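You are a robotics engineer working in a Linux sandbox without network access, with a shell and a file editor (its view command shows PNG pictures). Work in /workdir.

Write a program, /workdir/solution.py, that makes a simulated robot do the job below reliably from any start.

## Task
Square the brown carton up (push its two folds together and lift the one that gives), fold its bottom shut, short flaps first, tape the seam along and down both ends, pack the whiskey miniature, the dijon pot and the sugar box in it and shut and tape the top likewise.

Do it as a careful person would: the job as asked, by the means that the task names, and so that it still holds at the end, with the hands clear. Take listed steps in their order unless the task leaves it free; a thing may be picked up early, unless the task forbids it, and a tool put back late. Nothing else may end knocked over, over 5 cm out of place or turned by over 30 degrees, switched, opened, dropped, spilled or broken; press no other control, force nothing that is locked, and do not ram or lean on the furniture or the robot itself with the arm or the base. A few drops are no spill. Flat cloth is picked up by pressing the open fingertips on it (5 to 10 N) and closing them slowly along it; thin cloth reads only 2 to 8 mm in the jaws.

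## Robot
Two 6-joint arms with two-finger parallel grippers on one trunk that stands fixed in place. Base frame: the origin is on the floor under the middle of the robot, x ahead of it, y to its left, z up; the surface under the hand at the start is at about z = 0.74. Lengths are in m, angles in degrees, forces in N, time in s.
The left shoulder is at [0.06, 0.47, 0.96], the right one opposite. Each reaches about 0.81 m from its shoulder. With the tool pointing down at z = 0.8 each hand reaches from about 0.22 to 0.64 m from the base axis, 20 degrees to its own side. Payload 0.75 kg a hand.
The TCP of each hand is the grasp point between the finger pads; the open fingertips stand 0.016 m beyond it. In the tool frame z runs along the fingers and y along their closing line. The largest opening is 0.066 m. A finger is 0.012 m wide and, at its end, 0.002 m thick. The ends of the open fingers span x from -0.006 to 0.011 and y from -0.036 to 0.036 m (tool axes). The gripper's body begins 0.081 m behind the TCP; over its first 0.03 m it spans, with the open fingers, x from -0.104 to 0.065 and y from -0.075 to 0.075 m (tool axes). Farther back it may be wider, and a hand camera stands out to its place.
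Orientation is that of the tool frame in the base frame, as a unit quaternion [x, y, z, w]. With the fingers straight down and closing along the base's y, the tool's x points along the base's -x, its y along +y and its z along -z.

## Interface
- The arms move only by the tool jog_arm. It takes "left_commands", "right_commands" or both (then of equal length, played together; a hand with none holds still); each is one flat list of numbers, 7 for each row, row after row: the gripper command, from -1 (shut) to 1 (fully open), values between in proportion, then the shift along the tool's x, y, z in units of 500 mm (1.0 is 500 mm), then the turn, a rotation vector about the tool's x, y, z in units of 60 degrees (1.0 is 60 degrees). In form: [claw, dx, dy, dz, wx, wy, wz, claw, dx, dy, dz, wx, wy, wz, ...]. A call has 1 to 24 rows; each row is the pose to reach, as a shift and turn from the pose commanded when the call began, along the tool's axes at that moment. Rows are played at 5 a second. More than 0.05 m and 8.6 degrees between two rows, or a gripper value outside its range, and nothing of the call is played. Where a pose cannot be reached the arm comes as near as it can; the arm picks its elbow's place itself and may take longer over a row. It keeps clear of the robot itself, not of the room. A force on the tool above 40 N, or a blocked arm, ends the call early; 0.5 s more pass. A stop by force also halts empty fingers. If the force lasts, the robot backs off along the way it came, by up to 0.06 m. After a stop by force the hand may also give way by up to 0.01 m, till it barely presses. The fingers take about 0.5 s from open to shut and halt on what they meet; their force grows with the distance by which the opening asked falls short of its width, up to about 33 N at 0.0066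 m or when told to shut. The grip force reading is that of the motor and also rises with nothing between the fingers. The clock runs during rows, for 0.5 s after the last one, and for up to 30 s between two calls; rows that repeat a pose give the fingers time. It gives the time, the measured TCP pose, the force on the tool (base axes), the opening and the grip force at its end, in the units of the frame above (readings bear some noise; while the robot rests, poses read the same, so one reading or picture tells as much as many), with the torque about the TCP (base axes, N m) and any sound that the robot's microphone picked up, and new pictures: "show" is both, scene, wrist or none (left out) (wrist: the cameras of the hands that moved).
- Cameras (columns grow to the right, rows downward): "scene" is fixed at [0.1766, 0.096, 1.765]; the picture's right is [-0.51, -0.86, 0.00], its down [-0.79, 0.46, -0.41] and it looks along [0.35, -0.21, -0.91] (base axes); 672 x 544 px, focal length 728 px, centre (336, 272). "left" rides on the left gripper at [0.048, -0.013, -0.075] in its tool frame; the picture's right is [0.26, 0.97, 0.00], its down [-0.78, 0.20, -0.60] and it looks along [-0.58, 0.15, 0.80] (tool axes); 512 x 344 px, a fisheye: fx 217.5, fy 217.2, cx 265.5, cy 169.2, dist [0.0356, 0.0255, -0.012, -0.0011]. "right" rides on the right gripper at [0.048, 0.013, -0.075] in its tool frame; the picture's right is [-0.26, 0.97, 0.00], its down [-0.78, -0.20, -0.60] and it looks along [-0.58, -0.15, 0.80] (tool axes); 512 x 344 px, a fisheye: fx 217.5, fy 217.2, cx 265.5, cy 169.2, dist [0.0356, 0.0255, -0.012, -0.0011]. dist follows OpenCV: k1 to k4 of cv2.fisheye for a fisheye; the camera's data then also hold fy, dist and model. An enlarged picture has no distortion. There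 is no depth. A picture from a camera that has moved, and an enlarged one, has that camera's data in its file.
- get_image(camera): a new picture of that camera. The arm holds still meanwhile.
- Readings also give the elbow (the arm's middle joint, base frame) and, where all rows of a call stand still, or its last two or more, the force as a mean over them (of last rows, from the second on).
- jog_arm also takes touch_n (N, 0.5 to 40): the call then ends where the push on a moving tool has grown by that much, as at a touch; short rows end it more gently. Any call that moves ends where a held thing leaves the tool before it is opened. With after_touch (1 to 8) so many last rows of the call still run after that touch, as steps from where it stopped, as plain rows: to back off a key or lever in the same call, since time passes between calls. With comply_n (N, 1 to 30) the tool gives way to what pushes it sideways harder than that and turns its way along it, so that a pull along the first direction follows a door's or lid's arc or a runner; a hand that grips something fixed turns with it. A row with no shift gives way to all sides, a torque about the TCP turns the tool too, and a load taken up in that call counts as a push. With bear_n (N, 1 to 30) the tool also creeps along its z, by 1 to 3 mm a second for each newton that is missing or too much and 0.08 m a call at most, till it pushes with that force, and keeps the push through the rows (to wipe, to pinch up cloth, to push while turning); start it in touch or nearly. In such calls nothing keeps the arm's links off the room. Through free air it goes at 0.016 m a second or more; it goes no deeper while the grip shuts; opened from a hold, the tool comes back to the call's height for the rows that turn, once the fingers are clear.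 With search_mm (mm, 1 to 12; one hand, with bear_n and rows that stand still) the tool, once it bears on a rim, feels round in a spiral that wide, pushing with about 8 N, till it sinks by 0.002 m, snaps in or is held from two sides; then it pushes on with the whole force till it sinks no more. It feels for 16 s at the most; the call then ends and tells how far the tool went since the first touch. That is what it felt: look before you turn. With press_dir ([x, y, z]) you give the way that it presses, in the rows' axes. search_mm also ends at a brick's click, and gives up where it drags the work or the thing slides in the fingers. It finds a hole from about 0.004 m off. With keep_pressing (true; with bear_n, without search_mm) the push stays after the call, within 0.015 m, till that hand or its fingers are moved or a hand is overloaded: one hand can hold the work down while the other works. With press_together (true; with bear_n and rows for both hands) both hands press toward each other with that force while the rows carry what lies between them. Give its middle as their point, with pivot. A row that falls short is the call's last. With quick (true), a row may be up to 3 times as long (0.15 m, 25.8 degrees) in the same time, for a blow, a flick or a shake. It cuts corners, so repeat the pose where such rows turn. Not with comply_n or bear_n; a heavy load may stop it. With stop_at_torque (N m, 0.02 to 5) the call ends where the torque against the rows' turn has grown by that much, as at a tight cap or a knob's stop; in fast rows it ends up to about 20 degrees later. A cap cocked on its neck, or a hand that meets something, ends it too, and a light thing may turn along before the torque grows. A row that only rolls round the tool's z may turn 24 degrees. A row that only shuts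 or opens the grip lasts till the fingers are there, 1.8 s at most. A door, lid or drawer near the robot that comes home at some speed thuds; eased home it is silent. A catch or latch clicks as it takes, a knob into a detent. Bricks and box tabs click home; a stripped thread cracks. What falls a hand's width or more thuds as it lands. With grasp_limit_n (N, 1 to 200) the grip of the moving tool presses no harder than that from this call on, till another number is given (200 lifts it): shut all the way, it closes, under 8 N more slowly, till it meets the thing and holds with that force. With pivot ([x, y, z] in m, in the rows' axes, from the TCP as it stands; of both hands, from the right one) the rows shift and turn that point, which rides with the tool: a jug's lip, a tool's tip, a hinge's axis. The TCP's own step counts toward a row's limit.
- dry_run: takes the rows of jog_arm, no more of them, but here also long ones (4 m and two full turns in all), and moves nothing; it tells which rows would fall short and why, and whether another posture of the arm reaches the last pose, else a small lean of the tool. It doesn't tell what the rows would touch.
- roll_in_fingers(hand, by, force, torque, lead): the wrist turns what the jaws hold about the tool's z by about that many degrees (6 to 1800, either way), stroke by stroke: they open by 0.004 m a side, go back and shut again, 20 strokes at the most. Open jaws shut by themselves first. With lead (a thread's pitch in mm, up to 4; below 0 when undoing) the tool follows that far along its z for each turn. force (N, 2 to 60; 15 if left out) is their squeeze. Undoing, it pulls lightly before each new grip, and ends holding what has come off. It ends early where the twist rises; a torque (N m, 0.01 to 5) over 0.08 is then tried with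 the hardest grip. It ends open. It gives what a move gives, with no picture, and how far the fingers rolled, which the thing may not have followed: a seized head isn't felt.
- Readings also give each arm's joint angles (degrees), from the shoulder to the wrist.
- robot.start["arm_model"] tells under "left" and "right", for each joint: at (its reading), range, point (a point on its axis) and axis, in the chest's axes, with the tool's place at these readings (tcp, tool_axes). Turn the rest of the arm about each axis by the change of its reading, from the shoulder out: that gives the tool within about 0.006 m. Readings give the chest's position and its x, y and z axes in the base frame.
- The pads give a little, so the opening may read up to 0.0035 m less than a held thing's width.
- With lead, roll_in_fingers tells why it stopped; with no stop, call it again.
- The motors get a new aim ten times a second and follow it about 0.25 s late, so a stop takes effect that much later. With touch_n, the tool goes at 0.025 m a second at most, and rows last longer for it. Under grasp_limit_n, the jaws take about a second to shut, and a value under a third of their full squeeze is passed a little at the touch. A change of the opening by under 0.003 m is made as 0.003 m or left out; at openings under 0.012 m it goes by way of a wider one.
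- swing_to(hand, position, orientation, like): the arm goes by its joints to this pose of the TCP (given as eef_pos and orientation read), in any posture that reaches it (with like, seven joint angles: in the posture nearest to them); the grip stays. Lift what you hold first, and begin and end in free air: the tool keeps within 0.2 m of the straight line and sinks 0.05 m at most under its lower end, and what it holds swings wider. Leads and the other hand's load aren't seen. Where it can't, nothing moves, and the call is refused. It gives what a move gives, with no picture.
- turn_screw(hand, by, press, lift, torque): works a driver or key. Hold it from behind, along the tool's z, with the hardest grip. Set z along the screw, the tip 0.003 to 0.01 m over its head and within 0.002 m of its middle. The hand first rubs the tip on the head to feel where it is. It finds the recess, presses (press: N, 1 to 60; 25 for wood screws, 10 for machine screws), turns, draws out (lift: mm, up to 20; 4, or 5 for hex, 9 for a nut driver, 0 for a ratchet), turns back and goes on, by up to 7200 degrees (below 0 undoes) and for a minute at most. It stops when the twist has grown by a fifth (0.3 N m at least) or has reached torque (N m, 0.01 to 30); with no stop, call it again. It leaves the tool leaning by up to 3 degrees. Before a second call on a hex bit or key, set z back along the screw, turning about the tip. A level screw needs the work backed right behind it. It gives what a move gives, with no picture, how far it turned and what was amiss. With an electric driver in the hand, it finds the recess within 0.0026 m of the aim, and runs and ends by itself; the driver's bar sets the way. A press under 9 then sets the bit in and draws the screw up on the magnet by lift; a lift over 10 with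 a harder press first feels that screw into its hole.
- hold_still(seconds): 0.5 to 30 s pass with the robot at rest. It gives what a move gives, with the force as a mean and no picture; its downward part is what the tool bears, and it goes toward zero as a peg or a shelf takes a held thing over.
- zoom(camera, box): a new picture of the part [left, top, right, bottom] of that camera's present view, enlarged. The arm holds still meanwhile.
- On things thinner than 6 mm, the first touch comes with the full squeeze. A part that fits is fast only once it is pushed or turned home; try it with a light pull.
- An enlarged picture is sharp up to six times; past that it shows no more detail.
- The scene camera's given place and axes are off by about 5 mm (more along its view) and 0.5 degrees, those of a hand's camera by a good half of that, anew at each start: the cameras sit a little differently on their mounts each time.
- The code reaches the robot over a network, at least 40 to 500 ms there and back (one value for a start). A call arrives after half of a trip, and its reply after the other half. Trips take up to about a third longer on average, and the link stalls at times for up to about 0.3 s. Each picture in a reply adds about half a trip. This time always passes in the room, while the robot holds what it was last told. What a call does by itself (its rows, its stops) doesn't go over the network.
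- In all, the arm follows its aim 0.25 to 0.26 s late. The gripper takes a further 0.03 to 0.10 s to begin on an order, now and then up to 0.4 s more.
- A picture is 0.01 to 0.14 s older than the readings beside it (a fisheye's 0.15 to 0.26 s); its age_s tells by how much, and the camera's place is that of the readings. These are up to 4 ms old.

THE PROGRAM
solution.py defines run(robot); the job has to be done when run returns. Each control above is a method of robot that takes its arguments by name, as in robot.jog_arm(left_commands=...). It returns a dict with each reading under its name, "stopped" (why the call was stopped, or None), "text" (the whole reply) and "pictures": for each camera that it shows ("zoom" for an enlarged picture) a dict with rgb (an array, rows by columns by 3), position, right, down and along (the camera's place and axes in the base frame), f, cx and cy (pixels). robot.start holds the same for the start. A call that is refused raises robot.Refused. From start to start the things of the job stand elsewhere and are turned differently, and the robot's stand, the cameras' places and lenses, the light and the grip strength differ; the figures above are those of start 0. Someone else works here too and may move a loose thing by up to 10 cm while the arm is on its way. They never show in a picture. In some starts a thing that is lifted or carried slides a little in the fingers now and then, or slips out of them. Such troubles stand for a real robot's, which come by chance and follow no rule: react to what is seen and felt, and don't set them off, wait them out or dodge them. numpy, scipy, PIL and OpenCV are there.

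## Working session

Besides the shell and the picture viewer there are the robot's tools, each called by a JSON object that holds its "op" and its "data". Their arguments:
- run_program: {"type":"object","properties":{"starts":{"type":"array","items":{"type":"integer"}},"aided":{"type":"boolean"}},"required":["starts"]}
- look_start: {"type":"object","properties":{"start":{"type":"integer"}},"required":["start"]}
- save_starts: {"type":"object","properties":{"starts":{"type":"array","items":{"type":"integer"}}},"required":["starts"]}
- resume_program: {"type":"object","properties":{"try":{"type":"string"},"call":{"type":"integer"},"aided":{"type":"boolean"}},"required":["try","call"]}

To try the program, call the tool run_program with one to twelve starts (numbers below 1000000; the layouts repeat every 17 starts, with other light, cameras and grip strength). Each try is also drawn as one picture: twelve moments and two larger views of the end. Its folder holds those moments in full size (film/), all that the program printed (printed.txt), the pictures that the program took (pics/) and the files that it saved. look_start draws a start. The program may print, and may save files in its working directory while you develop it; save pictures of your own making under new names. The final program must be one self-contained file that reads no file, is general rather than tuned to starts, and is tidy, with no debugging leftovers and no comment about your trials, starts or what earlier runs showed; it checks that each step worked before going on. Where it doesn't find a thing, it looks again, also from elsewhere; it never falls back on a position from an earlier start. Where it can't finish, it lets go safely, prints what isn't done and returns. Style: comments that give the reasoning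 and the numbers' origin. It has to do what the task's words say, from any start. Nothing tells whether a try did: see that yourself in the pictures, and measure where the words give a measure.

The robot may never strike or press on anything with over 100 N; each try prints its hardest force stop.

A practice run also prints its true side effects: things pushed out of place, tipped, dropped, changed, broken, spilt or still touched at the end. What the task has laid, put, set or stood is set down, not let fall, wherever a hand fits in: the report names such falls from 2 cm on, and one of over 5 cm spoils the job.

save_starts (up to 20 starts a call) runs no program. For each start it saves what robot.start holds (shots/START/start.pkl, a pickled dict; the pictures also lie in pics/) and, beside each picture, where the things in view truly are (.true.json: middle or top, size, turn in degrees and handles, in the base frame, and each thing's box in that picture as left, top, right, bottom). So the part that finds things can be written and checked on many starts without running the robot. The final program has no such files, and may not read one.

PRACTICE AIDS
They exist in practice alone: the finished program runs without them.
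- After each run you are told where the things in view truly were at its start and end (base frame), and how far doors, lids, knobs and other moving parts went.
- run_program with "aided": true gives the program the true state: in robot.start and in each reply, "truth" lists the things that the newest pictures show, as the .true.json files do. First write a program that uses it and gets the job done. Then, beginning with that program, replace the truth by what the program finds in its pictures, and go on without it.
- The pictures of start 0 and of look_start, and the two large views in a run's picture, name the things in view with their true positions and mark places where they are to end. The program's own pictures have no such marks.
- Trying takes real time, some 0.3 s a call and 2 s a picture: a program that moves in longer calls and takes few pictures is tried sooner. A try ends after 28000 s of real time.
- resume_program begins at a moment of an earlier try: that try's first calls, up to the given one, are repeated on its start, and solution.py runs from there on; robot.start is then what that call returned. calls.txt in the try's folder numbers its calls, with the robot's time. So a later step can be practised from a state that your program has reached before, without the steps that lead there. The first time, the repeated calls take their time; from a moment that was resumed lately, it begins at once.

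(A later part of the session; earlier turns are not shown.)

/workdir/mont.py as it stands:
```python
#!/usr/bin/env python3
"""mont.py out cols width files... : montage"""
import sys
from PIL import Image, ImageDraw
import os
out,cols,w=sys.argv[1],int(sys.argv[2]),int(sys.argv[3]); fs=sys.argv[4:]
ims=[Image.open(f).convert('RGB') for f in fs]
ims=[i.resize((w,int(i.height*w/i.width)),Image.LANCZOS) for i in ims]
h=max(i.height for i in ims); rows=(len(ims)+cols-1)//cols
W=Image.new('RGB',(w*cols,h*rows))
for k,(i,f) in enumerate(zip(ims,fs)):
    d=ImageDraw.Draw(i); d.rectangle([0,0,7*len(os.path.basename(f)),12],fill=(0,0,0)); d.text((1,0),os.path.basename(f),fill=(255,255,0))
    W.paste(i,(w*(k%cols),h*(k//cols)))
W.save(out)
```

```bash
cd /workdir; cat src/j_flaps.py src/k_tape.py src/z_job.py dev/shim.py dev/go.py dev/exp.py build.sh
```

```text
# ---------------------------------------------------------------------------
# Folding the flaps. A crease springs back by about 11 degrees and 0.4 of the
# rest, and it is stiff against the carton's weight: each push needs a second
# hand against it.
# ---------------------------------------------------------------------------

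FLAT_ENOUGH = 80  # a short flap that stands higher jams the long ones


def crease(bench, side):
    """The middle of an upper flap's crease, and the direction out of its wall."""
    B = bench.carton
    out = B[:3, :3] @ SIDE_OF[side]
    half, high = (LONG, HINGE_SHORT) if side in ('far', 'near') else (SHORT, HINGE_LONG)
    return B[:3, 3] + half * out + high * Z, out


def sweep(start, end):
    """A fingertip's way, as (outward, up) from the crease, from behind a flap at one angle to another."""
    angles = np.linspace(max(start - 30, -88), end, 10)
    radii = np.interp(angles, [-88, -30], [0.09, 0.053])
    return np.column_stack([-radii * sin(angles), radii * cos(angles)])


def straddling(bench, arm, side, place, width, tilt, lean=0):
    """The open hand across a crease, its inner fingertip at place.

    tilt brings the wrist outward; lean brings it along the crease, toward the shoulder.
    """
    point, out = crease(bench, side)
    along = np.cross(Z, out) * np.sign(np.cross(Z, out) @ (arm.shoulder - point))
    tilted = rot(np.cross(Z, out), tilt)
    R = tilted @ rot(np.cross(Z, along), lean) @ aim(-Z, np.cross(along, Z))
    return tip_at(point + place[0] * out + place[1] * Z + tilted @ out * width / 2, R)


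def pushing(bench, arm, place, along=0.0):
    """Shut fingers at place by the long flap on the arm's side; they steepen as it comes down."""
    point, out = crease(bench, arm.name)
    tilt = np.interp(np.degrees(np.arctan2(-place[0], place[1])), [0, 45, 90], [62, 52, 42])
    R = bench.carton[:3, :3]
    return tip_at(point + place[0] * out + place[1] * Z + along * R[:, 0], R @ slanted(arm, tilt))


def follow(bench, paths, jaws):
    """Go to where the paths begin, and slowly along them."""
    bench.rig.travel({arm: path[0] for arm, path in paths.items()}, jaws, bench.carton[2, 3] + 0.14)
    bench.rig.go(paths, step=0.008)


def pinch(bench, sides, gap, tilt, lean=0):
    """Squeeze folded short flaps against the inside of their walls, so that they stay level.

    Fingertips 21 mm under the crease and 15 mm apart bend a flap to about 152 degrees.
    """
    def at(arm, width, up=-0.021):
        outer = np.interp(width, [gap, OPEN], [0.003, 0.009])
        return straddling(bench, arm, sides[arm], (outer - width * cos(tilt), up + width * sin(tilt) / 2),
                          width, tilt, lean)

    rig = bench.rig
    rig.bear({arm: at(arm, OPEN) for arm in sides}, 0.02)
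    extra = {arm: (arm.goal - at(arm, OPEN))[2, 3] * Z for arm in sides}
    widths = np.linspace(OPEN, gap, 11)
    rig.go({arm: [shift(at(arm, w), extra[arm]) for w in widths] for arm in sides}, dict.fromkeys(sides, widths), rest=3)
    widths = np.linspace(gap, 0.05, 5)
    rig.go({arm: [at(arm, w) for w in widths] for arm in sides}, dict.fromkeys(sides, widths), rest=1)
    rig.go({arm: at(arm, 0.05, 0.045) for arm in sides}, step=0.012)
    bench.upper.update(dict.fromkeys(sides.values(), 88.0))


def fold_bottom_ends(bench):
    """Fold both short flaps of the bottom; the carton stands with one toward each hand."""
    sides = {bench.right: 'far', bench.left: 'near'}
    for gap in (0.015, 0.014, 0.0125):
        follow(bench, {arm: [straddling(bench, arm, side, p, OPEN, 12) for p in sweep(bench.upper[side], 85)]
                       for arm, side in sides.items()}, dict.fromkeys(sides, OPEN))
        pinch(bench, sides, gap, 12)
        bench.inspect()
        sides = {arm: side for arm, side in sides.items() if bench.upper[side] < FLAT_ENOUGH}
        if not sides:
            return
    raise Trouble('a short flap does not stay down')


def take_by_flap(bench, arm, end):
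    """Grip the upright long flap that is to end on the arm's side, and slide the carton to the pose end."""
    rig, B = bench.rig, bench.carton
    point, out = crease(bench, arm.name)
    G = inv(B) @ pose(point + 0.045 * Z, B[:3, :3] @ DOWN)
    rig.travel({arm: shift(B @ G, 0.055 * Z)}, {arm: 0.05}, B[2, 3] + 0.135)
    rig.reach({arm: B @ G})
    rig.grip({arm: SHUT})
    rig.go({arm: [shift(blend(B, end, t) @ G, 0.002 * Z) for t in np.linspace(0, 1, 7)]}, step=0.012)
    rig.reach({arm: end @ G})
    bench.expect(end)


def turn_lengthwise(bench):
    """The gun rolls toward the robot, so the seam has to point at it."""
    for _ in range(3):
        end = bench.station(ON_FLAPS)
        take_by_flap(bench, bench.right, end)
        bench.rig.grip({bench.right: 0.04})
        bench.inspect()
        if bench.is_at(end):
            return
    raise Trouble('the carton does not turn')


def fold_sides(bench):
    """Fold both long flaps at once. They spring back to about 50 degrees, which locks the short ones."""
    for _ in range(3):
        paths = {arm: [pushing(bench, arm, p) for p in sweep(bench.upper[arm.name], 98)] for arm in bench.arms}
        follow(bench, paths, dict.fromkeys(paths, SHUT))
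        bench.rig.go({arm: [pushing(bench, arm, p) for p in sweep(50, 85)[::-1]] for arm in paths}, step=0.015)
        bench.upper.update(far=88.0, near=88.0, left=48.0, right=48.0)
        bench.inspect()
        if min(bench.upper['left'], bench.upper['right']) > 35:
            return
    raise Trouble('the long flaps do not fold')


# ---------------------------------------------------------------------------
# The tape gun, in the right hand
# ---------------------------------------------------------------------------

class Gun:
    GRIP = pose([-0.2, 0.0345, -0.003], DOWN)  # the hand on the handle, next to the frame
    HANDLE_WIDTH = 0.021
    WEIGHT = (4.5, np.array([-0.09, 0.015, 0.0]))  # and where it acts, in the tool frame
    ROLLER = 0.012
    UPRIGHT = np.column_stack([-Z, X, -Y])  # roller down, tape roll away from the robot

    def __init__(self, bench):
        self.bench, self.rig, self.sight, self.arm = bench, bench.rig, bench.sight, bench.right
        self.home = None       # where it lay at first
        self.hand = self.GRIP  # the hand's pose in the gun's frame

    def find(self):
        """Look down on the gun from close by; first where it last lay, then all over the right of the bench."""
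        middle = (HUB + HANDLE) / 2
        places = [] if self.home is None else [put(self.home, middle)]
        places += [put(self.bench.board, [x, y, 0.03]) for y in (-0.31, -0.45, -0.17) for x in (0, -0.12, 0.12)]
        for place in places:
            for _ in range(3):
                self.rig.travel({self.arm: self.arm.viewing(place, 0.28 * Z - 0.05 * X)}, {self.arm: OPEN})
                T, quality = find_gun(self.sight.picture('right')) or (None, 0)
                if quality < 0.5:
                    break
                if norm((put(T, middle) - place)[:2]) < 0.05:
                    return T
                place = put(T, middle)
        raise Trouble('the tape gun is not to be found')

    def rising(self, lying):
        """The hand's way from the lying gun to the upright one.

        Lifted level, the gun would swivel in the fingers; so it is raised about its nose,
        which stays on the board till the gun hangs steeply, and swung round on it.
        """
        nose, turn = lying[:2, 3], heading(lying[:3, 0])
        spot = np.array([0.4, -0.44])  # ahead of the shoulder, where the wrist can point at the carton
        stages = [(nose, turn, up) for up in (0, 5, 10, 20)]
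        stages += [(nose + t * (spot - nose), turn + t * (-90 - turn), min(40, 28 + 40 * t))
                   for t in np.linspace(0, 1, 10)]
        stages += [(spot, -90, up) for up in range(45, 91, 5)]
        return [pose([*p, BOARD + GUN_HALF_WIDTH * cos(up) + self.ROLLER * sin(up) + max(0, up - 70) * 0.0015],
                     rot(Z, t) @ rot(Y, up)) @ self.GRIP for p, t, up in stages]

    def take(self):
        arm, rig = self.arm, self.rig
        for _ in range(4):
            T = self.find()
            self.home = T if self.home is None else self.home
            way = self.rising(T)
            rig.travel({arm: shift(way[0], 0.05 * Z)}, {arm: 0.05}, Goods.LOW)
            if rig.feel(arm, way[0], 12, 0.004) < 0.004:
                rig.grip({arm: SHUT})
                if abs(arm.opening - self.HANDLE_WIDTH) < 0.004:
                    arm.holding, self.hand = 'tape gun', self.GRIP
                    rig.go({arm: way}, step=0.015)
                    arm.load = self.WEIGHT
                    rig.by({arm: 0.08 * Z})
                    return
            rig.grip({arm: OPEN})
            rig.by({arm: 0.06 * Z})
        raise Trouble('the hand does not get hold of the tape gun')

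    def put_back(self):
        arm, rig = self.arm, self.rig
        way = [shift(T, 0.004 * Z) for T in self.rising(self.home)[::-1]]
        rig.go({arm: [shift(way[0], (arm.goal - way[0])[2, 3] * Z), shift(way[0], 0.01 * Z)]})
        arm.load = (0.0, np.zeros(3))
        rig.go({arm: way}, step=0.015)
        arm.holding = None
        rig.grip({arm: 0.05})
        rig.by({arm: 0.08 * Z})

    def at(self, top, u, w, slant):
        """The hand's pose that has the roller u along the seam and w over the top, and the handle slanting ahead."""
        return top @ pose([u, 0, w], rot(Y, -slant) @ self.UPRIGHT) @ self.hand

    def roll(self, top, stages):
        """Move through these (u, w, slant); returns how often tape was heard to rip off the roll."""
        self.rig.heard = []
        self.rig.go({self.arm: [self.at(top, *stage) for stage in stages]}, step=0.005)
        return ' '.join(self.rig.heard).count('rip')


def hold_seam(bench, top):
    """The open left hand presses both long flaps down at the near end, a fingertip on each."""
    def at(w):
        return top @ tip_at([-0.065, 0, w], rot(Y, -40) @ DOWN)

    bench.rig.travel({bench.left: at(0.058)}, {bench.left: OPEN}, top[2, 3] + 0.07)
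    # The flaps push back with about 15 N, and the tilted hand gives 20 mm to that.
    bench.rig.go({bench.left: at(-0.018)}, step=0.006)


def hold_aside(bench, top):
    """Once the tape holds the flaps, the left hand makes way and steadies the carton beside the seam."""
    def at(w):
        return top @ tip_at([0.02, 0.052, w], slanted(bench.left, 54))

    rig, left = bench.rig, bench.left
    rig.by({left: 0.04 * Z}, step=0.008)
    rig.go({left: [shift(left.goal, 0.1 * Y + 0.02 * Z), shift(at(0.04), 0.03 * Y), at(0.02)]}, {left: SHUT})
    rig.go({left: at(-0.02)}, step=0.006)


def tape_seam(bench, gun):
    """One strip: up the far end, along the seam and down the near end."""
    rig, end = bench.rig, LONG + CARD / 2 + gun.ROLLER
    top = shift(bench.carton, (HINGE_LONG + CARD / 2) * Z)
    hold_seam(bench, top)
    peek('held'); hand(bench.left)
    over = gun.at(top, end + 0.018, 0.035, 15)
    rig.go({gun.arm: [shift(gun.arm.goal, max(0, (over - gun.arm.goal)[2, 3]) * Z), shift(over, -0.12 * Y), over]})
    rig.reach({gun.arm: gun.at(top, end + 0.018, -0.052, 7)}, step=0.012)
    spy_gun(top, 'out')
    for stages in ([(end - 0.016, -0.052, 7)], [(end - 0.016, -0.008, 7)],
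                   [(end - 0.024, 0.004, 7), (end - 0.04, 0.002, 10), (end - 0.06, -0.003, 10)], [(0.015, -0.004, 10)]):
        spy_gun(top, (stages[-1], gun.roll(top, stages)))
    hold_aside(bench, top)
    peek('aside'); hand(bench.left)
    for stages in ([(-0.07, -0.004, 15)], [(-0.1, -0.002, 30)], [(-0.112, 0.002, 50)], [(-0.122, 0.0, 55)], [(-0.122, -0.012, 55)], [(-0.1, -0.02, 55)], [(-0.098, -0.055, 55)]):
        spy_gun(top, (stages[-1], gun.roll(top, stages)))
    for k in (0.06, 0.09, 0.11, 0.13):
        gun.roll(top, [(-end - k * cos(35), -0.055 + k * sin(35), np.interp(k, [0.02, 0.1], [50, 20]))])
        spy_gun(top, (k, rig.heard))
        if 'snap' in ' '.join(rig.heard):
            break
    rig.go({gun.arm: [gun.at(top, -0.17, 0.04, 10), shift(gun.at(top, -0.05, 0.05, 5), -0.2 * Y)]})
    rig.by({bench.left: 0.05 * Z + 0.02 * Y})
    bench.upper.update(left=90.0, right=90.0)


class Job:
    def __init__(self, robot):
        self.bench = Bench(robot)
        self.goods = Goods(self.bench)
        self.gun = Gun(self.bench)

    def steps(self):
        bench = self.bench
        return [('finding the carton', bench.calibrate),
                ('setting the goods aside', self.goods.set_aside),
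                ('squaring the carton up', lambda: square_up(bench)),
                ('standing it bottom up', lambda: stand_on_flaps(bench)),
                ("folding the bottom's short flaps", lambda: fold_bottom_ends(bench)),
                ('turning it lengthwise', lambda: turn_lengthwise(bench)),
                ("folding the bottom's long flaps", lambda: fold_sides(bench)),
                ('taking the tape gun', self.gun.take),
                ('taping the bottom', lambda: tape_seam(bench, self.gun)),
                ('putting the gun back', self.gun.put_back)]


# ===================== development shim (not part of the final file) =====================
import pickle, os, sys, time, traceback
np.set_printoptions(precision=3, suppress=True, linewidth=170)
class Spy:
    def __init__(s, robot):
        s.r = robot; s.start = robot.start; s.Refused = robot.Refused; s.truth = {}; s.fresh = {}; s.n = 0; s.note(robot.start)
    def note(s, r):
        if 'time_s' in r: s.time = r['time_s']
        if r.get('truth'):
            s.fresh = {t['name'].replace('brown carton ', ''): t for t in r['truth']}; s.truth.update(s.fresh)
        s.last = r
    def __getattr__(s, name):
        f = getattr(s.r, name)
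        def g(**kw):
            r = f(**kw); s.n += 1; s.note(r)
            if r.get('stopped') and 'as was asked' not in r['stopped'] and not ('left the tool' in r['stopped'] and not JOB.bench.left.holding and not JOB.bench.right.holding): print('  [stop]', s.n, r['stopped'][:90])
            return r
        return g
    def angles(s):
        return ' '.join(sorted(k.replace(' flap', '').replace(' bottom', 'B').replace(' top', 'T').replace(' wall', 'W') + f'={t["now"]:.0f}' for k, t in s.fresh.items() if 'now' in t))

def box_true(T):
    g=lambda k:np.array(T[k]['centre'])
    walls={'left':'left wall','right':'right wall','back':'back wall','front':'brown carton'}
    have={k:g(v) for k,v in walls.items() if v in T}
    if 'left' in have and 'right' in have: return (have['left']+have['right'])/2, unit(have['left']-have['right'])
    if 'back' in have and 'front' in have and 'back wall' in T:
        ez=-np.array(T['back wall']['axis']); return (have['back']+have['front'])/2, np.cross(unit(have['back']-have['front']),ez)
    return None,None
SPY=None; QUIET=False
def note(tag=''):
    if not SPY.fresh: return print(' ',tag,'#',SPY.n)
    c,ex=box_true(SPY.fresh); B=JOB.bench.sight.carton
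    e='' if c is None else f"true {c.round(3)} yaw {wrap(heading(ex),180):.1f} err {((B[:3,3]-c)*1e3).round(0)} {wrap(heading(B[:3,0])-heading(ex),180):.1f}"
    print(' ',tag,'#',SPY.n,e,SPY.angles())
def peek(tag='',cam='scene'):
    SPY.get_image(camera=cam); note(tag)
def hand(arm,tag=''):
    print(' ',tag,arm.name[0],'p',arm.pose[:3,3].round(3),'lag',((arm.pose-arm.goal)[:3,3]*1e3).round(0),'F',arm.force.round(0),'o',arm.opening)
_learn=Sight.learn
def learn(self,pic,*a,**k):
    r=_learn(self,pic,*a,**k); QS.append(f"{pic['camera'][0]}{self.quality:.2f}{'' if r else '!'}"); return r
Sight.learn=learn; QS=[]
_inspect=Bench.inspect
def inspect_(self,*a,**k):
    QS.clear()
    try: return _inspect(self,*a,**k)
    finally: QUIET or note(f"inspect {' '.join(QS)} skew {self.skew:.0f} {[int(v) for v in self.upper.values()]}")
Bench.inspect=inspect_
class Pick(pickle.Pickler):
    def persistent_id(s,o):
        if isinstance(o,Spy): return ('spy','')
        if isinstance(o,type) and globals().get(o.__name__) is o and o.__module__ not in ('builtins','numpy'): return ('cls',o.__name__)
class Unpick(pickle.Unpickler):
    def persistent_load(s,p): return SPY if p[0]=='spy' else globals()[p[1]]
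def drive(robot,until=99):
    global SPY,JOB
    SPY=Spy(robot); first=0; key=lambda r:f"/workdir/state/job/{r['time_s']:.1f}_{r['left_eef_pos'][0]:.4f}_{r['right_eef_pos'][1]:.4f}.pkl"
    os.makedirs('/workdir/state/job',exist_ok=True)
    if robot.start['time_s']>0:
        nums=lambda f:np.array([float(v) for v in os.path.basename(f)[:-4].split('_')])
        f=min(os.listdir('/workdir/state/job'),key=lambda f:(np.abs(nums(f)-nums(key(robot.start)))*[1,300,300]).sum())
        JOB,first,SPY.n=Unpick(open('/workdir/state/job/'+f,'rb')).load()
        if not hasattr(JOB,'gun'): JOB.gun=Gun(JOB.bench)
    else: JOB=Job(SPY)
    for i,(name,step) in list(enumerate(JOB.steps()))[first:until]:
        t0=time.time()
        try: step()
        except Trouble as e:
            print('TROUBLE in',name,'#',SPY.n,':',e); peek(); return False
        r=JOB.bench.rig.call('hold_still',seconds=0.5); Pick(open(key(r),'wb')).dump((JOB,i+1,SPY.n))
        pickle.dump(FR,open('friction.pkl','wb'))
        print(f"D{i}#{SPY.n}",end=' ' if QUIET else '\n')
    return True
_call=Rig.call; FR=[]
def call_(self,control,**kw):
    for a in self.arms:
        if not hasattr(a,'sent'): a.sent=a.reading
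    r=_call(self,control,**kw)
    if control=='jog_arm':
        for a in self.arms:
            c=kw.get(a.name+'_commands')
            if c is None: continue
            if r['stopped']: a.sent=a.reading
            else: a.sent=a.sent@pose(np.array(c[-6:-3])*.5,from_rotvec(np.array(c[-3:])*60)); a.log=True
    return r
Rig.call=call_
_go=Rig.go
def go_(self,*a,**k):
    r=_go(self,*a,**k)
    for a in self.arms:
        if getattr(a,'log',False) and not r and not k.get('touch'): FR.append((a.name,a.solve(a.sent),a.q.copy(),a.drag.copy(),a.load[0],a.force.copy(),k.get('step',0.028),SPY.n,a.goal_q-a.offset))
        a.log=False
    return r
Rig.go=go_
def gun_true():
    t=SPY.fresh.get('red tape gun')
    if t is None: return None
    c=np.array(t['centre']); d=c-np.array(t['handles'][0]); y=JOB.bench.right.pose[:3,1]
    if y@d<0: y=-y
    n=unit(np.cross(d,y)); ex=rot(n,-np.degrees(np.arctan2(0.017,0.094)))@unit(d); R=np.column_stack([ex,np.cross(n,ex),n])
    return pose(c+R@[0.1425,-0.0515,0],R)
def spy_gun(top,tag=''):
    SPY.get_image(camera='right'); G=gun_true(); a=JOB.bench.right
    if G is None: return print(tag)
    tag=str(tag).replace('np.float64','')
    if isinstance(tag,str): tag=re.sub(r'(\.\d{3})\d+',r'\1',tag)
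    c,_=box_true(SPY.fresh); g=inv(top)@G; r=inv(top)@a.pose@inv(JOB.gun.hand); psi=lambda g:round(np.degrees(np.arctan2(g[0,0],-g[2,0])))
    print('  ',tag,'true',(g[:3,3]*1e3).round().astype(int),psi(g),'read',(r[:3,3]*1e3).round().astype(int),psi(r),'o',a.opening,'' if c is None else ((c-top[:3,3]+0.052*Z)*1e3).round().astype(int))

def st(tag,F):
    b=JOB.bench; SPY.get_image(camera='left'); T=dict(SPY.fresh); SPY.get_image(camera='right'); T.update(SPY.fresh)
    tp=lambda a:(put(inv(F)@a.pose,FINGERTIP*Z)*1e3).round().astype(int); w=lambda k:(put(inv(F),T[k]['centre'])*1e3).round().astype(int) if k in T else None
    print(' ',str(tag).replace('np.float64',''),'F',round(b.left.force[1]),round(b.right.force[1]),[T[k]['now'] for k in ('left wall',) if k in T],end=';')
def run(robot):
    drive(robot)
QUIET=True
def open_out(bench,F,start):
    rig, left, right = bench.rig, bench.left, bench.right; F0=F
    def tr(both=False):
        SPY.get_image(camera='left'); T=dict(SPY.fresh)
        if both or 'left wall' not in T: SPY.get_image(camera='right'); T.update(SPY.fresh)
        return T
    first=True; lt=rt=35
    for lz in (-1,1.5,3):
      for rz in (5,6.5,8,9.5):
        T=tr(True); lw=np.array(T['left wall']['centre']); yaw=heading(lw-np.array(T['back wall']['centre']))-90
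        F=pose([0,0,0],rot(Z,yaw)); F[:3,3]=lw-F[:3,:3]@[0,0.1,0]; F[2,3]=BOARD
        at=lambda arm,y,z:F@tip_at([0,y,z/1e3],slanted(arm,35))
        tz=lambda a:put(inv(F)@a.pose,FINGERTIP*Z)[2]*1e3
        P={left:at(left,FOLD+0.012,25),right:at(right,-FOLD-0.02,25)}
        rig.travel(P,{left:SHUT,right:SHUT},0.87) if first else rig.go(P)
        first=False
        rig.reach({left:at(left,FOLD+0.012,lz+1),right:at(right,-FOLD-0.012,rz)})
        dl=dr=0
        for y in (0.008,0.006,0.004):
            rig.go({left:at(left,FOLD+y,lz+dl),right:at(right,-FOLD-y,rz+dr)},step=0.004)
            dl+=0.7*(lz-tz(left))*(lz>0); dr+=0.7*(rz-tz(right))
        p=0.008
        rig.go({left:at(left,FOLD-p,lz+dl+1),right:at(right,-FOLD+p,rz+dr+1)},step=0.004)
        z0=[round(tz(a),1) for a in (left,right)]
        p=0.014
        for _ in range(9):
            rig.go({left:at(left,FOLD-p,lz+dl+2),right:at(right,-FOLD+p,rz+dr+18)},step=0.004)
            T=tr(); a=T['left wall']['now']
            if a>3 or max(norm(left.force),norm(right.force))>31: break
            p+=0.003
        print(f"{lz},{rz}",*z0,'ang',a,f"F {left.force[1]:.0f}/{-right.force[1]:.0f} yaw {yaw:.0f} y {F[1,3]:.2f} span {norm(left.pose[:3,3]-right.pose[:3,3])*1e3:.0f}")
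        rig.go({left:at(left,FOLD-0.01,lz+2),right:at(right,-FOLD+0.01,rz+4)},step=0.006)
        F=F0
        rig.go({left:at(left,FOLD-0.008,lz+2),right:at(right,-FOLD+0.008,rz+3)},step=0.006)
        rig.go({left:at(left,FOLD+0.02,5),right:at(right,-FOLD-0.02,8)},step=0.008)
        rig.by({left:0.02*Z,right:0.02*Z})
    raise Trouble('x')
def run(robot): drive(robot)
#!/bin/bash
# build.sh [exp]  : solution.py = parts (+ shim + experiment)
cd /workdir
if [ -z "$1" ]; then cat src/*.py > solution.py; else cat src/*.py dev/shim.py dev/$1.py > solution.py; fi
python3 -m py_compile solution.py && wc -l solution.py
```

```bash
cd /workdir; cat dev/steps.py; cat last.sh lastpics.sh dev/ed.py; nproc; ls runs | tail -5
```

```text
from base import *
GOODS=('whiskey miniature','dijon pot','sugar box')
def ang(b):
    for k in ('left wall','right wall'):
        if k in b.fresh: return b.fresh[k]['now']
def clear_true(b):
    names=sorted(GOODS,key=lambda n:-b.truth[n]['centre'][1])
    for n,dest in zip(names,([0.36,0.6],[0.46,0.58],[0.42,0.48])):
        t=b.truth[n]; p=np.array(t['centre']); rad=unit([*(p-SHOULDER['left'])[:2],0]); y=np.cross(Z,rad)
        if n=='sugar box':
            y2=rot(Z,t['yaw'])@Y; y=y2*np.sign(y2@y)
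        r=np.hypot(*(p-SHOULDER['left'])[:2]); R=aim(-Z,y); tilt=np.clip((r-0.5)/0.2*55,0,40)
        if n=='sugar box': tilt*=np.sign(-R[:,0]@rad)
        R=rot(y,-tilt)@R
        P=pose([p[0],p[1],t['foot_top_z'][0]+0.04],R)
        b.go(left=shift(P,[0,0,0.12]),gl=1); b.reach(left=P); b.go(gl=-1,hold=3)
        b.by(left=[0,0,0.1])
        a=np.degrees(np.arctan2(dest[1]-.47,dest[0]-.06)-np.arctan2(rad[1],rad[0]))
        Q=pose([*dest,0.782],rot(Z,a)@R)
        b.go(left=shift(Q,[0,0,0.1])); b.go(left=Q,step=0.015); b.go(gl=1,hold=2); b.by(left=[0,0,0.12])
def touch(b,h,d=0.03,n=6):
    b.by(**{h:[0,0,-0.004]},step=0.004)
    return b.by(**{h:[0,0,-d]},step=0.003,touch_n=n)
def drag_true(b,to):
    c=np.array(b.truth['back wall']['centre'])
    RR=rot(X,20)@DOWN
    p=np.array([c[0],c[1]+0.1,0.765])
    b.go(right=tip(p+[0,0,0.05],RR),gr=-1); b.go(right=tip(p+[0,0,0.015],RR)); touch(b,'right'); b.by(right=[0,0,-0.001])
    b.by(right=[to[0]-c[0],to[1]-0.14-c[1],0],step=0.015); b.by(right=[0,0,0.06],show='wrist')
def square_true(b,hh=0.008,push=0.055):
    c=np.array(b.truth['back wall']['centre']); x=c[0]; A=c[1]+0.24; C=c[1]-0.1
    L=lambda y,z,t=35: tip([x,y,z],rot(X,-t)@DOWN)
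    R=lambda y,z,t=35: tip([x,y,z],rot(X,t)@DOWN)
    b.go(left=L(A+0.012,0.85),right=R(C-0.015,0.85),gl=-1,gr=-1)
    b.reach(left=L(A+0.012,0.775),right=R(C-0.015,0.775))
    z={}
    for h,F in (('left',L),('right',R)):
        touch(b,h); z[h]=0.752+b.at(h)[2,3]-F(0,0.752)[2,3]
    print(z)
    b.go(left=L(A+0.012,z['left']-0.001))
    zr=z['right']+hh; y0=C-0.005
    b.reach(right=R(y0-0.01,zr+0.004)); b.reach(right=R(y0,zr))
    b.go(right=R(C+push,zr),step=0.006,show='wrist'); print(ang(b),b.force('right').round(0),b.truth['back wall']['centre'])
    b.by(right=[0,0,0.022],step=0.004,show='wrist'); print('lift',ang(b),b.force('right').round(0))
    def arc(th):
        o=np.interp(th,[10,30],[push,0.04])
        return R(C+o+0.14*(1-np.cos(np.radians(th))),zr-0.003+0.14*np.sin(np.radians(th)),np.interp(th,[20,80],[35,45]))
    for th in (20,35,60,80):
        b.go(right=arc(th),step=0.008,show='wrist'); print(th,ang(b),b.force('right').round(0))
    la=lambda f: L(A+0.012-0.2*(1-np.cos(np.radians(f))),z['left']+0.2*np.sin(np.radians(f)),np.interp(f,[0,20],[35,45]))
    for f in (10,25,35,42,46):
        b.go(left=la(f),right=arc(min(88,80+f/3)),step=0.008,show='wrist'); print(f,ang(b),b.force('left').round(0),b.force('right').round(0))
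    b.go(left=[la(f) for f in (40,30,20,10)],step=0.008,show='wrist'); print(ang(b))
    b.go(left=shift(la(2),[0,0.005,0]),right=shift(arc(84),[0,-0.01,0]),step=0.008,show='wrist'); print(ang(b))
    b.by(left=[0,0.04,0.02],right=[0,-0.04,0.02],step=0.008,show='both'); print('free',ang(b),b.truth['back wall']['centre'],b.truth['left wall']['centre'])
def chk(h,Ts,tag='',near=None):
    qs=[]; Ts=seq(Ts); P=[Ts[0]]
    for A,B in zip(Ts,Ts[1:]): P+=[blend(A,B,t) for t in np.linspace(0,1,9)[1:]]
    for T in P:
        q=ik(h,T,near)
        if q is None: print(tag,h,'OUT',T[:3,3].round(3)); return
        qs.append(q); near=q
    qs=np.array(qs); bad=((qs<LO)|(qs>HI)).any()
    print(tag,h,'LIMIT' if bad else 'ok',' '.join(f'{a:.0f}..{b:.0f}' for a,b in zip(qs.min(0),qs.max(0))))
def box_true(b):
    """carton frame: origin in the middle of the walls, x along the long walls (to the left wall), y front->back wall, z bottom->top"""
    T=b.fresh; g=lambda k:np.array(T[k]['centre'])
    walls={'left':'left wall','right':'right wall','back':'back wall','front':'brown carton'}
    have={k:g(v) for k,v in walls.items() if v in T}
    if 'left' in have and 'right' in have: c=(have['left']+have['right'])/2; ex=unit(have['left']-have['right'])
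    else: c=ex=None
    ez=None
    for k in ('left wall','right wall','back wall'):
        if k in T: ez=-np.array(T[k]['axis'])
    if c is None:
        f=[v for k,v in T.items() if k.startswith(('back ','front ')) and 'flap' in k]
        if not f or ez is None: return None
        s={'back bottom':-1,'front bottom':1,'back top':1,'front top':-1}[f[0]['name'][13:-5]]
        ex=s*np.array(f[0]['axis']); ey=np.cross(ez,ex)
        c=np.mean([have[k]-o for k,o in (('left',0.1018*ex),('right',-0.1018*ex),('back',0.0718*ey),('front',-0.0718*ey)) if k in have],0)
    ez=unit(ez-ex*(ez@ex)); return pose(c,np.column_stack([ex,np.cross(ez,ex),ez]))
def hold_pose(h,c,roll,tilt,gap_,yaw=0):
    """open fingertips on the carton's end walls; roll turns about y"""
    s=-SGN[h]
    R=rot(Y,roll)@rot(X,-s*-tilt)@aim(-s*Y,s*X)
    T=tip(np.asarray(c)+s*gap_*Y,R)
    return about(T,c,Z,yaw)
def stand_true(b,to):
    b.look('wrist'); B=box_true(b); c=B[:3,3]; print(B.round(3))
    H=lambda c,r,t,g: {h:hold_pose(h,c,r,t,g) for h in SIDES}
    b.by(left=[0,0.03,0.1],right=[0,-0.03,0.0],gl=1,gr=-1)
    b.go(**H(c+[0,0,0.05],0,30,0.16))
    b.reach(**H(c,0,12,0.125))
    b.go(**H(c,0,12,0.095),step=0.004,show='both'); b.show('left'); b.show('right'); print(b.angles())
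    to=np.array([*to,0.873])
    W=[H(p,r,t,0.095) for p,r,t in ((c+[0,0,0.03],0,8),(to+[0,0,0.05],0,0),(to+[0,0,0.05],30,0),(to+[0,0,0.05],60,0),(to+[0,0,0.05],90,0),(to+[0,0,0.01],90,0))]
    b.go(**{h:[w[h] for w in W] for h in SIDES},step=0.012,show='both'); b.show('left'); b.show('right'); print(b.angles(),box_true(b).round(3))
    b.go(**H(to-[0,0,0.002],90,0,0.095),step=0.004)
    b.go(**H(to,90,0,0.14),step=0.008,show='both'); print(b.angles(),box_true(b).round(3))
def short_true(b,B,tops=(135,),r=0.048):
    up=Z; ex=B[:3,0]; rim=B[:3,3]+Z*0.047
    def F(h,a,off=0.006):
        s=-SGN[h]; out=s*ex*np.sign(ex[1]); ax=np.cross(out,Z)   # turning up about ax goes inward
        piv=rim+out*0.100; Rf=rot(ax,a)
        t=np.interp(a,[0,45,90,135],[70,55,40,35])
        z=-(np.cos(np.radians(t))*Z+np.sin(np.radians(t))*out); R=aim(z,ax)
        if R[2,0]<0: R=aim(z,-ax)
        return tip(piv+Rf@(r*Z+off*out),R)
    return F
def flap_pose(B,out,half,hz,a,off=0.006,r=0.048,along=0.0,tilts=(70,55,40,35)):
    out=unit(out); ax=np.cross(out,Z); piv=B[:3,3]+Z*hz+out*half+along*ax
    t=np.interp(a,[0,45,90,135],tilts)
    z=-(np.cos(np.radians(t))*Z+np.sin(np.radians(t))*out); R=aim(z,ax)
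    if R[2,0]<0: R=aim(z,-ax)
    return tip(piv+rot(ax,a)@(r*Z+off*out),R)
def flat(v): return unit([v[0],v[1],0])
def toward(v,d): v=flat(v); return v*np.sign(v@d)
def yaw_true(b,to):
    b.look('wrist'); B=box_true(b); c=B[:3,3]; out=toward(B[:3,1],-X)
    P=pose(c+out*0.0718+Z*(0.051+0.05),aim(-Z,-out))
    a=np.degrees(np.arctan2(-1,0)-np.arctan2(out[1],out[0]))%360
    Q=shift(about(P,c,Z,a),[to[0]-c[0],to[1]-c[1],0.002])
    chk('right',[b.want['right'],shift(P,[0,0,0.05]),P,Q],near=b.q('right'))
    b.by(left=[0,0.1,0.05],right=[0,0,0.08])
    b.go(right=shift(P,[0,0,0.05]),gr=1); b.reach(right=P); b.go(gr=-1,hold=2)
    b.go(right=[shift(about(P,c,Z,a*t),[(to[0]-c[0])*t,(to[1]-c[1])*t,0.003]) for t in np.linspace(0,1,7)],step=0.012)
    b.go(gr=0.5,hold=2); b.by(right=[0,0,0.05],show='wrist'); print(b.angles(),box_true(b).round(3))
GRIP=pose([-0.200,0.0345,-0.003],DOWN)
def gun_pose(nose,th,ph):
    R=rot(Z,-ph)@rot(Y,th); t=np.radians(th)
    return pose([nose[0],nose[1],0.752+0.029*np.cos(t)+0.011*np.sin(t)],R)
def gun_take(b):
    b.go(right=pose([0.40,-0.45,0.95],DOWN),gr=1,show='wrist')
    c=np.array(b.truth['red tape gun']['centre']); n=c[:2]+[0.1425,-0.0515]
    P=gun_pose(n,0,0)@GRIP
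    b.go(right=shift(P,[0,0,0.06]),gr=0.4); b.reach(right=P); b.go(gr=-1,hold=3,show='wrist'); gun_true(b,P=True)
    m=np.array([0.42,n[1]]); k=np.array([0.42,max(n[1],-0.52)])
    W=[(n,t,0) for t in (5,10,20,30,40)]+[(m,40,0)]+[(m,40,p) for p in range(10,91,10)]+[(k,40,90)]+[(k,t,90) for t in range(45,91,5)]
    W=[gun_pose(*w)@GRIP for w in W]; chk('right',W,near=b.q('right'))
    for a,z in ((0,5),(5,6),(6,15),(15,26)):
        b.go(right=W[a:z],step=0.015,show='wrist'); gun_true(b,P=True)
    b.by(right=[0,0,0.1],show='both'); gun_true(b,P=True); b.show('right')
    return W
class Tape:
    def __init__(s,b,Tg=None):
        s.b=b; B=box_true(b); s.c=B[:3,3]; s.ex=toward(B[:3,0],X); s.ey=np.cross(Z,s.ex)
        s.Tg=inv(pose([-0.196,-0.029,-0.009],DOWN)) if Tg is None else Tg
        s.R0=np.column_stack([-Z,s.ex,-s.ey])
    def P(s,u,w,psi,v=0): return pose(s.c+s.ex*u+s.ey*v+Z*(0.053+w),rot(s.ey,-psi)@s.R0)@s.Tg
    def rep(s,tag):
        b=s.b; g=gun_true(b); B=box_true(b); hd=b.last['text'].count('rip')
        if g is None: print(tag,'no gun'); return
        c=s.c if B is None else B[:3,3]
        d=g[:3,3]-c; a=b.at('right'); a=a@inv(s.Tg)
        print(tag,np.round([d@s.ex,d@s.ey,d[2]-0.053],3),'psi',round(np.degrees(np.arctan2(g[:3,0]@s.ex,-g[2,0]))),round(np.degrees(np.arctan2(a[:3,0]@s.ex,-a[2,0]))),'F',b.force('right').round(0),'o',b.opening('right'),'box',(1000*(c-s.c)).round(0))
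def view(b,h,eye,c,half=100):
    eye=np.asarray(eye,float); z=unit(c-eye); R=aim(z,np.cross(Z,z))
    if R[2,0]<0: R=R@rot(Z,180)
    R=R@rot(Y,50); T=pose(eye-R@[0.048,0,-0.075],R)
    b.go(**{h:T},show='wrist'); p=b.last['pictures'][h]; u=project(p,c)
    b.call('zoom',camera=h,box=[float(v) for v in (max(0,u[0]-half),max(0,u[1]-half*.7),min(512,u[0]+half),min(344,u[1]+half*.7))])
def view(b,h,eye,c,half=70,via=None):
    eye=np.asarray(eye,float); z=unit(c-eye); R0=aim(z,np.cross(Z,z))
    if R0[2,0]<0: R0=R0@rot(Z,180)
    R=R0@rot(Y,15); T=pose(eye-R@[0.048,0,-0.075],R)
    q=ik(h,T,flip=0)
    if via is not None: b.go(**{h:pose(via,b.want[h][:3,:3])})
    b.swing(h,shift(T,[0,0,0.05]),like=q); b.go(**{h:T},show='wrist'); p=b.last['pictures'][h]; u=project(p,c)
    b.call('zoom',camera=h,box=[float(v) for v in (max(0,u[0]-half),max(0,u[1]-half*.7),min(512,u[0]+half),min(344,u[1]+half*.7))])
def inspect(b,c,ex):
    ey=np.cross(Z,ex)
    b.by(left=[0,0.06,0.08],gl=1)
    view(b,'left',c-ex*0.21+ey*0.12+Z*0.09,c-ex*0.1+Z*0.03,55)
    b.by(left=[0,0.08,0.12])
    view(b,'left',c+ex*0.17+ey*0.17+Z*0.07,c+ex*0.1+Z*0.03,45)
def gun_back(b,n):
    m=np.array([0.42,n[1]]); k=np.array([0.42,max(n[1],-0.52)])
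    W=[(n,t,0) for t in (0,5,10,20,30,40)]+[(m,40,0)]+[(m,40,p) for p in range(10,91,10)]+[(k,40,90)]+[(k,t,90) for t in range(45,91,5)]
    W=[shift(gun_pose(*w)@GRIP,[0,0,0.004]) for w in W][::-1]
    b.go(right=shift(W[0],[0,0,0.12])); b.go(right=shift(W[0],[0,0,0.03]),show='wrist'); gun_true(b,P=True)
    for a,z in ((0,11),(11,21),(21,22),(22,27)):
        b.go(right=W[a:z],step=0.015,show='wrist'); gun_true(b,P=True); print(b.force('right').round(0))
    b.go(gr=0.4,hold=3); b.by(right=[0,0,0.1],show='both'); print(b.truth['red tape gun'])
def flip_true(b,to,half=0.0735,sq=0.005):
    b.look('both'); B=box_true(b); c=B[:3,3]; print(B.round(3)); yaw=np.degrees(np.arctan(B[1,0]/B[0,0]))
    g0=c-Z*0.02
    H=lambda c,r,t,g,y=0: {h:hold_pose(h,c,180-r,-t,g,y) for h in SIDES}
    P=H(g0+[0,0,0.06],0,20,0.16,yaw)
    for h in SIDES: b.swing(h,P[h],like=ik(h,P[h],flip=0))
    b.go(gl=1,gr=-1)
    b.reach(**H(g0,0,12,half+0.02,yaw))
    b.go(**H(g0,0,12,half-sq,yaw),step=0.004,show='both'); b.show('left'); b.show('right'); print(b.angles())
    up=np.array([*to,0.925]); end=np.array([*to,0.825])
    W=[H(g0+[0,0,0.03],0,12,half-sq,yaw),H(up,0,0,half-sq)]+[H(up,r,0,half-sq) for r in range(30,181,30)]+[H(end+[0,0,0.02],180,-12,half-sq)]
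    for h in SIDES: chk(h,[w[h] for w in W],near=b.q(h))
    for a,z in ((0,2),(2,5),(5,8),(8,9)):
        b.go(**{h:[w[h] for w in W[a:z]] for h in SIDES},step=0.012,show='both'); b.show('left'); b.show('right'); print(box_true(b)[:3,2:].T.round(3))
    b.go(**H(end-[0,0,0.002],180,-12,half-sq),step=0.004)
    b.go(**H(end,180,-14,half+0.04),step=0.008,show='both'); print(b.angles(),box_true(b).round(3))

def out_pose(B,out,half,hz,a,r=0.05,lean=None,along=0.0,off=0.006):
    """shut fingertip on the inner face of a flap that is bent outward by a"""
    out=unit(out); ax=np.cross(out,Z); piv=B[:3,3]+Z*hz+out*half+along*ax
    R=aim(-Z,ax if lean is None else lean[0])
    if lean is not None: R=lean[1]@R
    return tip(piv+rot(ax,-a)@(r*Z-off*out),R)
def Bnow(b):
    b.look('both'); B=box_true(b); ex=toward(B[:3,0],X); return pose(B[:3,3],np.column_stack([ex,np.cross(Z,ex),Z]))
def rep(b,tag=''):
    B=box_true(b); print(tag,' '.join(a for a in b.angles().split() if 'T=' in a),None if B is None else f"{B[:3,3].round(3)} yaw {np.degrees(np.arctan(B[1,0]/B[0,0])):.1f} tilt {np.degrees(np.arccos(abs(B[2,2]))):.1f}")
def splay_true(b,to):
    B=Bnow(b); G=tip([0.02,-0.0718,0.0505-0.012],aim(-Z,Y))
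    b.by(left=[0,0.05,0.03])
    b.go(right=shift(B@G,[0,0,0.11]),gr=0.5); b.reach(right=B@G); b.go(gr=-1,hold=2)
    B=pose([*to,B[2,3]]); b.go(right=shift(B@G,[0,0,-0.001]),step=0.01,show='both'); rep(b,'placed')
    F=lambda a,off=0.006: out_pose(B,-X,0.1018,0.0465,a,lean=(X,rot(X,-20)),off=off)
    b.go(left=shift(F(0,0.02),[0,0,0.07])); b.reach(left=F(0,0.02))
    for a in (0,30,60,85):
        b.go(left=F(a),step=0.008,show='wrist'); rep(b,a)
    b.by(left=[0,0,0.06],show='wrist'); rep(b,'free')
    b.go(gr=0.5,hold=2); b.by(right=[0,0,0.12]); B=Bnow(b); ey=B[:3,1]
    H=lambda a,off=0.006: {h:out_pose(B,-SGN[h]*ey,0.0718,0.0505,a,lean=(-SGN[h]*X,rot(X,SGN[h]*25)),off=off) for h in SIDES}
    b.go(**{h:shift(T,[0,0,0.07]) for h,T in H(0,0.022).items()},gr=-1); b.reach(**H(0,0.022))
    for a in (0,30,60,90):
        b.go(**H(a),step=0.008,show='wrist'); rep(b,a)
    b.by(left=[0,0,0.07],right=[0,0,0.07],show='both'); rep(b,'free')
def pack_true(b):
    B=Bnow(b); b.by(right=[0,-0.15,0.03]); b.by(left=[0,0.1,0.05])
    b.go(left=pose([0.38,0.55,1.0],rot(Z,-90)@DOWN),gl=1,show='wrist')
    for n,slot,hh in (('sugar box',(0.0,0.0),0.06),('dijon pot',(-0.058,-0.034),0.052),('whiskey miniature',(-0.06,0.038),0.045)):
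        t=b.truth[n]; p=np.array(t['centre']); R=rot(X,-8)@rot(Z,-90)@DOWN; print(n,p,t['yaw'],R[:,0].round(1))
        Rp=R
        if n=='sugar box':
            y2=rot(Z,t['yaw'])@Y; Rp=rot(Z,(t['yaw']-90+90)%180-90)@R
        P=pose([p[0],p[1],t['foot_top_z'][0]+hh],Rp)
        b.go(left=shift(P,[0,0,0.1]),gl=1); b.reach(left=P); b.go(gl=-1,hold=3); w=b.opening('left'); print(w)
        Q=B@pose([*slot,0],R); Q[2,3]=0.760+hh
        up=lambda T:pose([*T[:2,3],1.02],T[:3,:3])
        chk('left',[up(P),up(Q),Q],near=b.q('left'))
        b.go(left=[up(P),up(Q)]); b.reach(left=shift(Q,[0,0,0.1])); b.go(left=shift(Q,[0,0,0.012]),step=0.015); b.go(left=Q,step=0.004,show='both'); b.show('left'); rep(b); print(b.truth[n]['centre'],b.truth[n]['tilt'])
        b.go(gl=min(1,(w+0.012)/0.033-1),hold=2); b.go(left=up(Q),step=0.015,show='both'); rep(b); print(b.truth[n]['centre'],b.truth[n]['tilt'])
FOLD=[(0.075,0.018),(0.05,0.03),(0.025,0.043),(0.006,0.048),(-0.019,0.046),(-0.037,0.035),(-0.046,0.017),(-0.048,0.002)]
def open_pose(h,B,out,o,u,op,back,side):
    """leading fingertip at (o,u) from the hinge; closing line along out"""
    ex=B[:3,0]; piv=B[:3,3]+Z*0.0465+out*0.1018
    R=rot(B[:3,1],-back)@rot(ex,SGN[h]*side)@aim(-Z,-SGN[h]*ex)
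    d=R[:,1]*np.sign(R[:,1]@out)
    return tip(piv+out*o+Z*u+d*op/2,R)
def close_true(b):
    B=Bnow(b); ex,ey=B[:3,0],B[:3,1]
    far=lambda o,u,op=0.058,back=0: open_pose('left',B,ex,o,u,op,back,25)
    near=lambda o,u,op=0.04,back=0: open_pose('right',B,-ex,o,u,op,back,25)
    Wn=[near(o,u,back=k) for (o,u),k in zip(FOLD,(15,15,15,15,12,8,4,0))]
    Wf=[far(min(o,0.012),max(u,0.045) if o>0 else u,back=k) for (o,u),k in zip(FOLD,(25,25,25,25,18,10,4,0))]
    chk('left',[shift(Wf[0],[0,0,0.06])]+Wf,near=b.q('left')); chk('right',Wn,near=b.q('right'))
    b.go(left=shift(Wf[0],[0,0.03,0.06]),right=shift(Wn[0],[0,-0.05,0.07]),gl=0.058/0.033-1,gr=0.04/0.033-1)
    b.reach(left=Wf[0],right=Wn[0])
    for a,z in ((1,4),(4,6),(6,8)):
        b.go(left=Wf[a:z],right=Wn[a:z],step=0.008,show='both'); rep(b,z)
    b.go(left=far(-0.049,-0.022),right=near(-0.048,-0.018),step=0.005,show='both'); rep(b,'down'); b.show('right')
    for op in (0.045,0.03,0.02,0.014):
        b.go(left=far(0.008-op,-0.022,op),gl=op/0.033-1,hold=2,show='wrist'); rep(b,op)
    b.go(left=far(0.012-0.05,-0.022,0.05),gl=0.5,hold=1); b.by(left=[0,0.02,0.08],step=0.01,show='both'); rep(b,'free')
    F=lambda h,o,u: tip(B[:3,3]+Z*(0.0505+u)-SGN[h]*ey*(0.0718+o)-ex*0.0,flap_pose(B,-SGN[h]*ey,0,0,max(0,np.degrees(np.arctan2(-o,u))))[:3,:3])
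    W=[F('left',*p) for p in FOLD+[(-0.048,-0.01)]]
    b.by(left=[-0.05,0.15,0.02],gl=-1); b.go(left=shift(W[0],[0,0.02,0.05])); b.reach(left=W[0])
    for a,z in ((1,4),(4,6),(6,9)):
        b.go(left=W[a:z],step=0.008,show='both'); rep(b,z)
    b.by(right=[0,-0.02,0.05],step=0.01); b.by(right=[0.03,-0.15,0.03],gr=-1,show='both'); rep(b,'r off')
    V=[F('right',*p) for p in FOLD+[(-0.048,-0.01)]]
    b.go(right=shift(V[0],[0,-0.02,0.05])); b.reach(right=V[0])
    for a,z in ((1,4),(4,6),(6,9)):
        b.go(right=V[a:z],step=0.008,show='both'); rep(b,z)
    b.go(left=W[3:-1][::-1],right=V[3:-1][::-1],step=0.012,show='both'); rep(b,'free'); b.by(left=[0,0.05,0.05],right=[0,-0.05,0.05])
#!/bin/bash
ls -d /workdir/runs/* | sort -V | tail -${1:-1}
#!/bin/bash
# lastpics.sh n cols width [pattern]
D=${RUN:-$(/workdir/last.sh)}
python3 /workdir/mont.py /workdir/v/a.png ${2:-3} ${3:-520} $(ls $D/pics/*.png | grep -E "${4:-.}" | tail -${1:-3})
tail -1 $D/calls.txt
def sub(f,a,b):
    f='/workdir/src/'+f if '/' not in f else f
    s=open(f).read(); assert s.count(a)==1,(f,a[:60],s.count(a)); open(f,'w').write(s.replace(a,b))
def between(f,a,b,new):
    f='/workdir/src/'+f if '/' not in f else f
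    s=open(f).read(); i=s.index(a); j=s.index(b,i+1) if b else len(s); open(f,'w').write(s[:i]+new+s[j:])
2
074_start19
075_start19
076_start19
077_start19
078_start26
```

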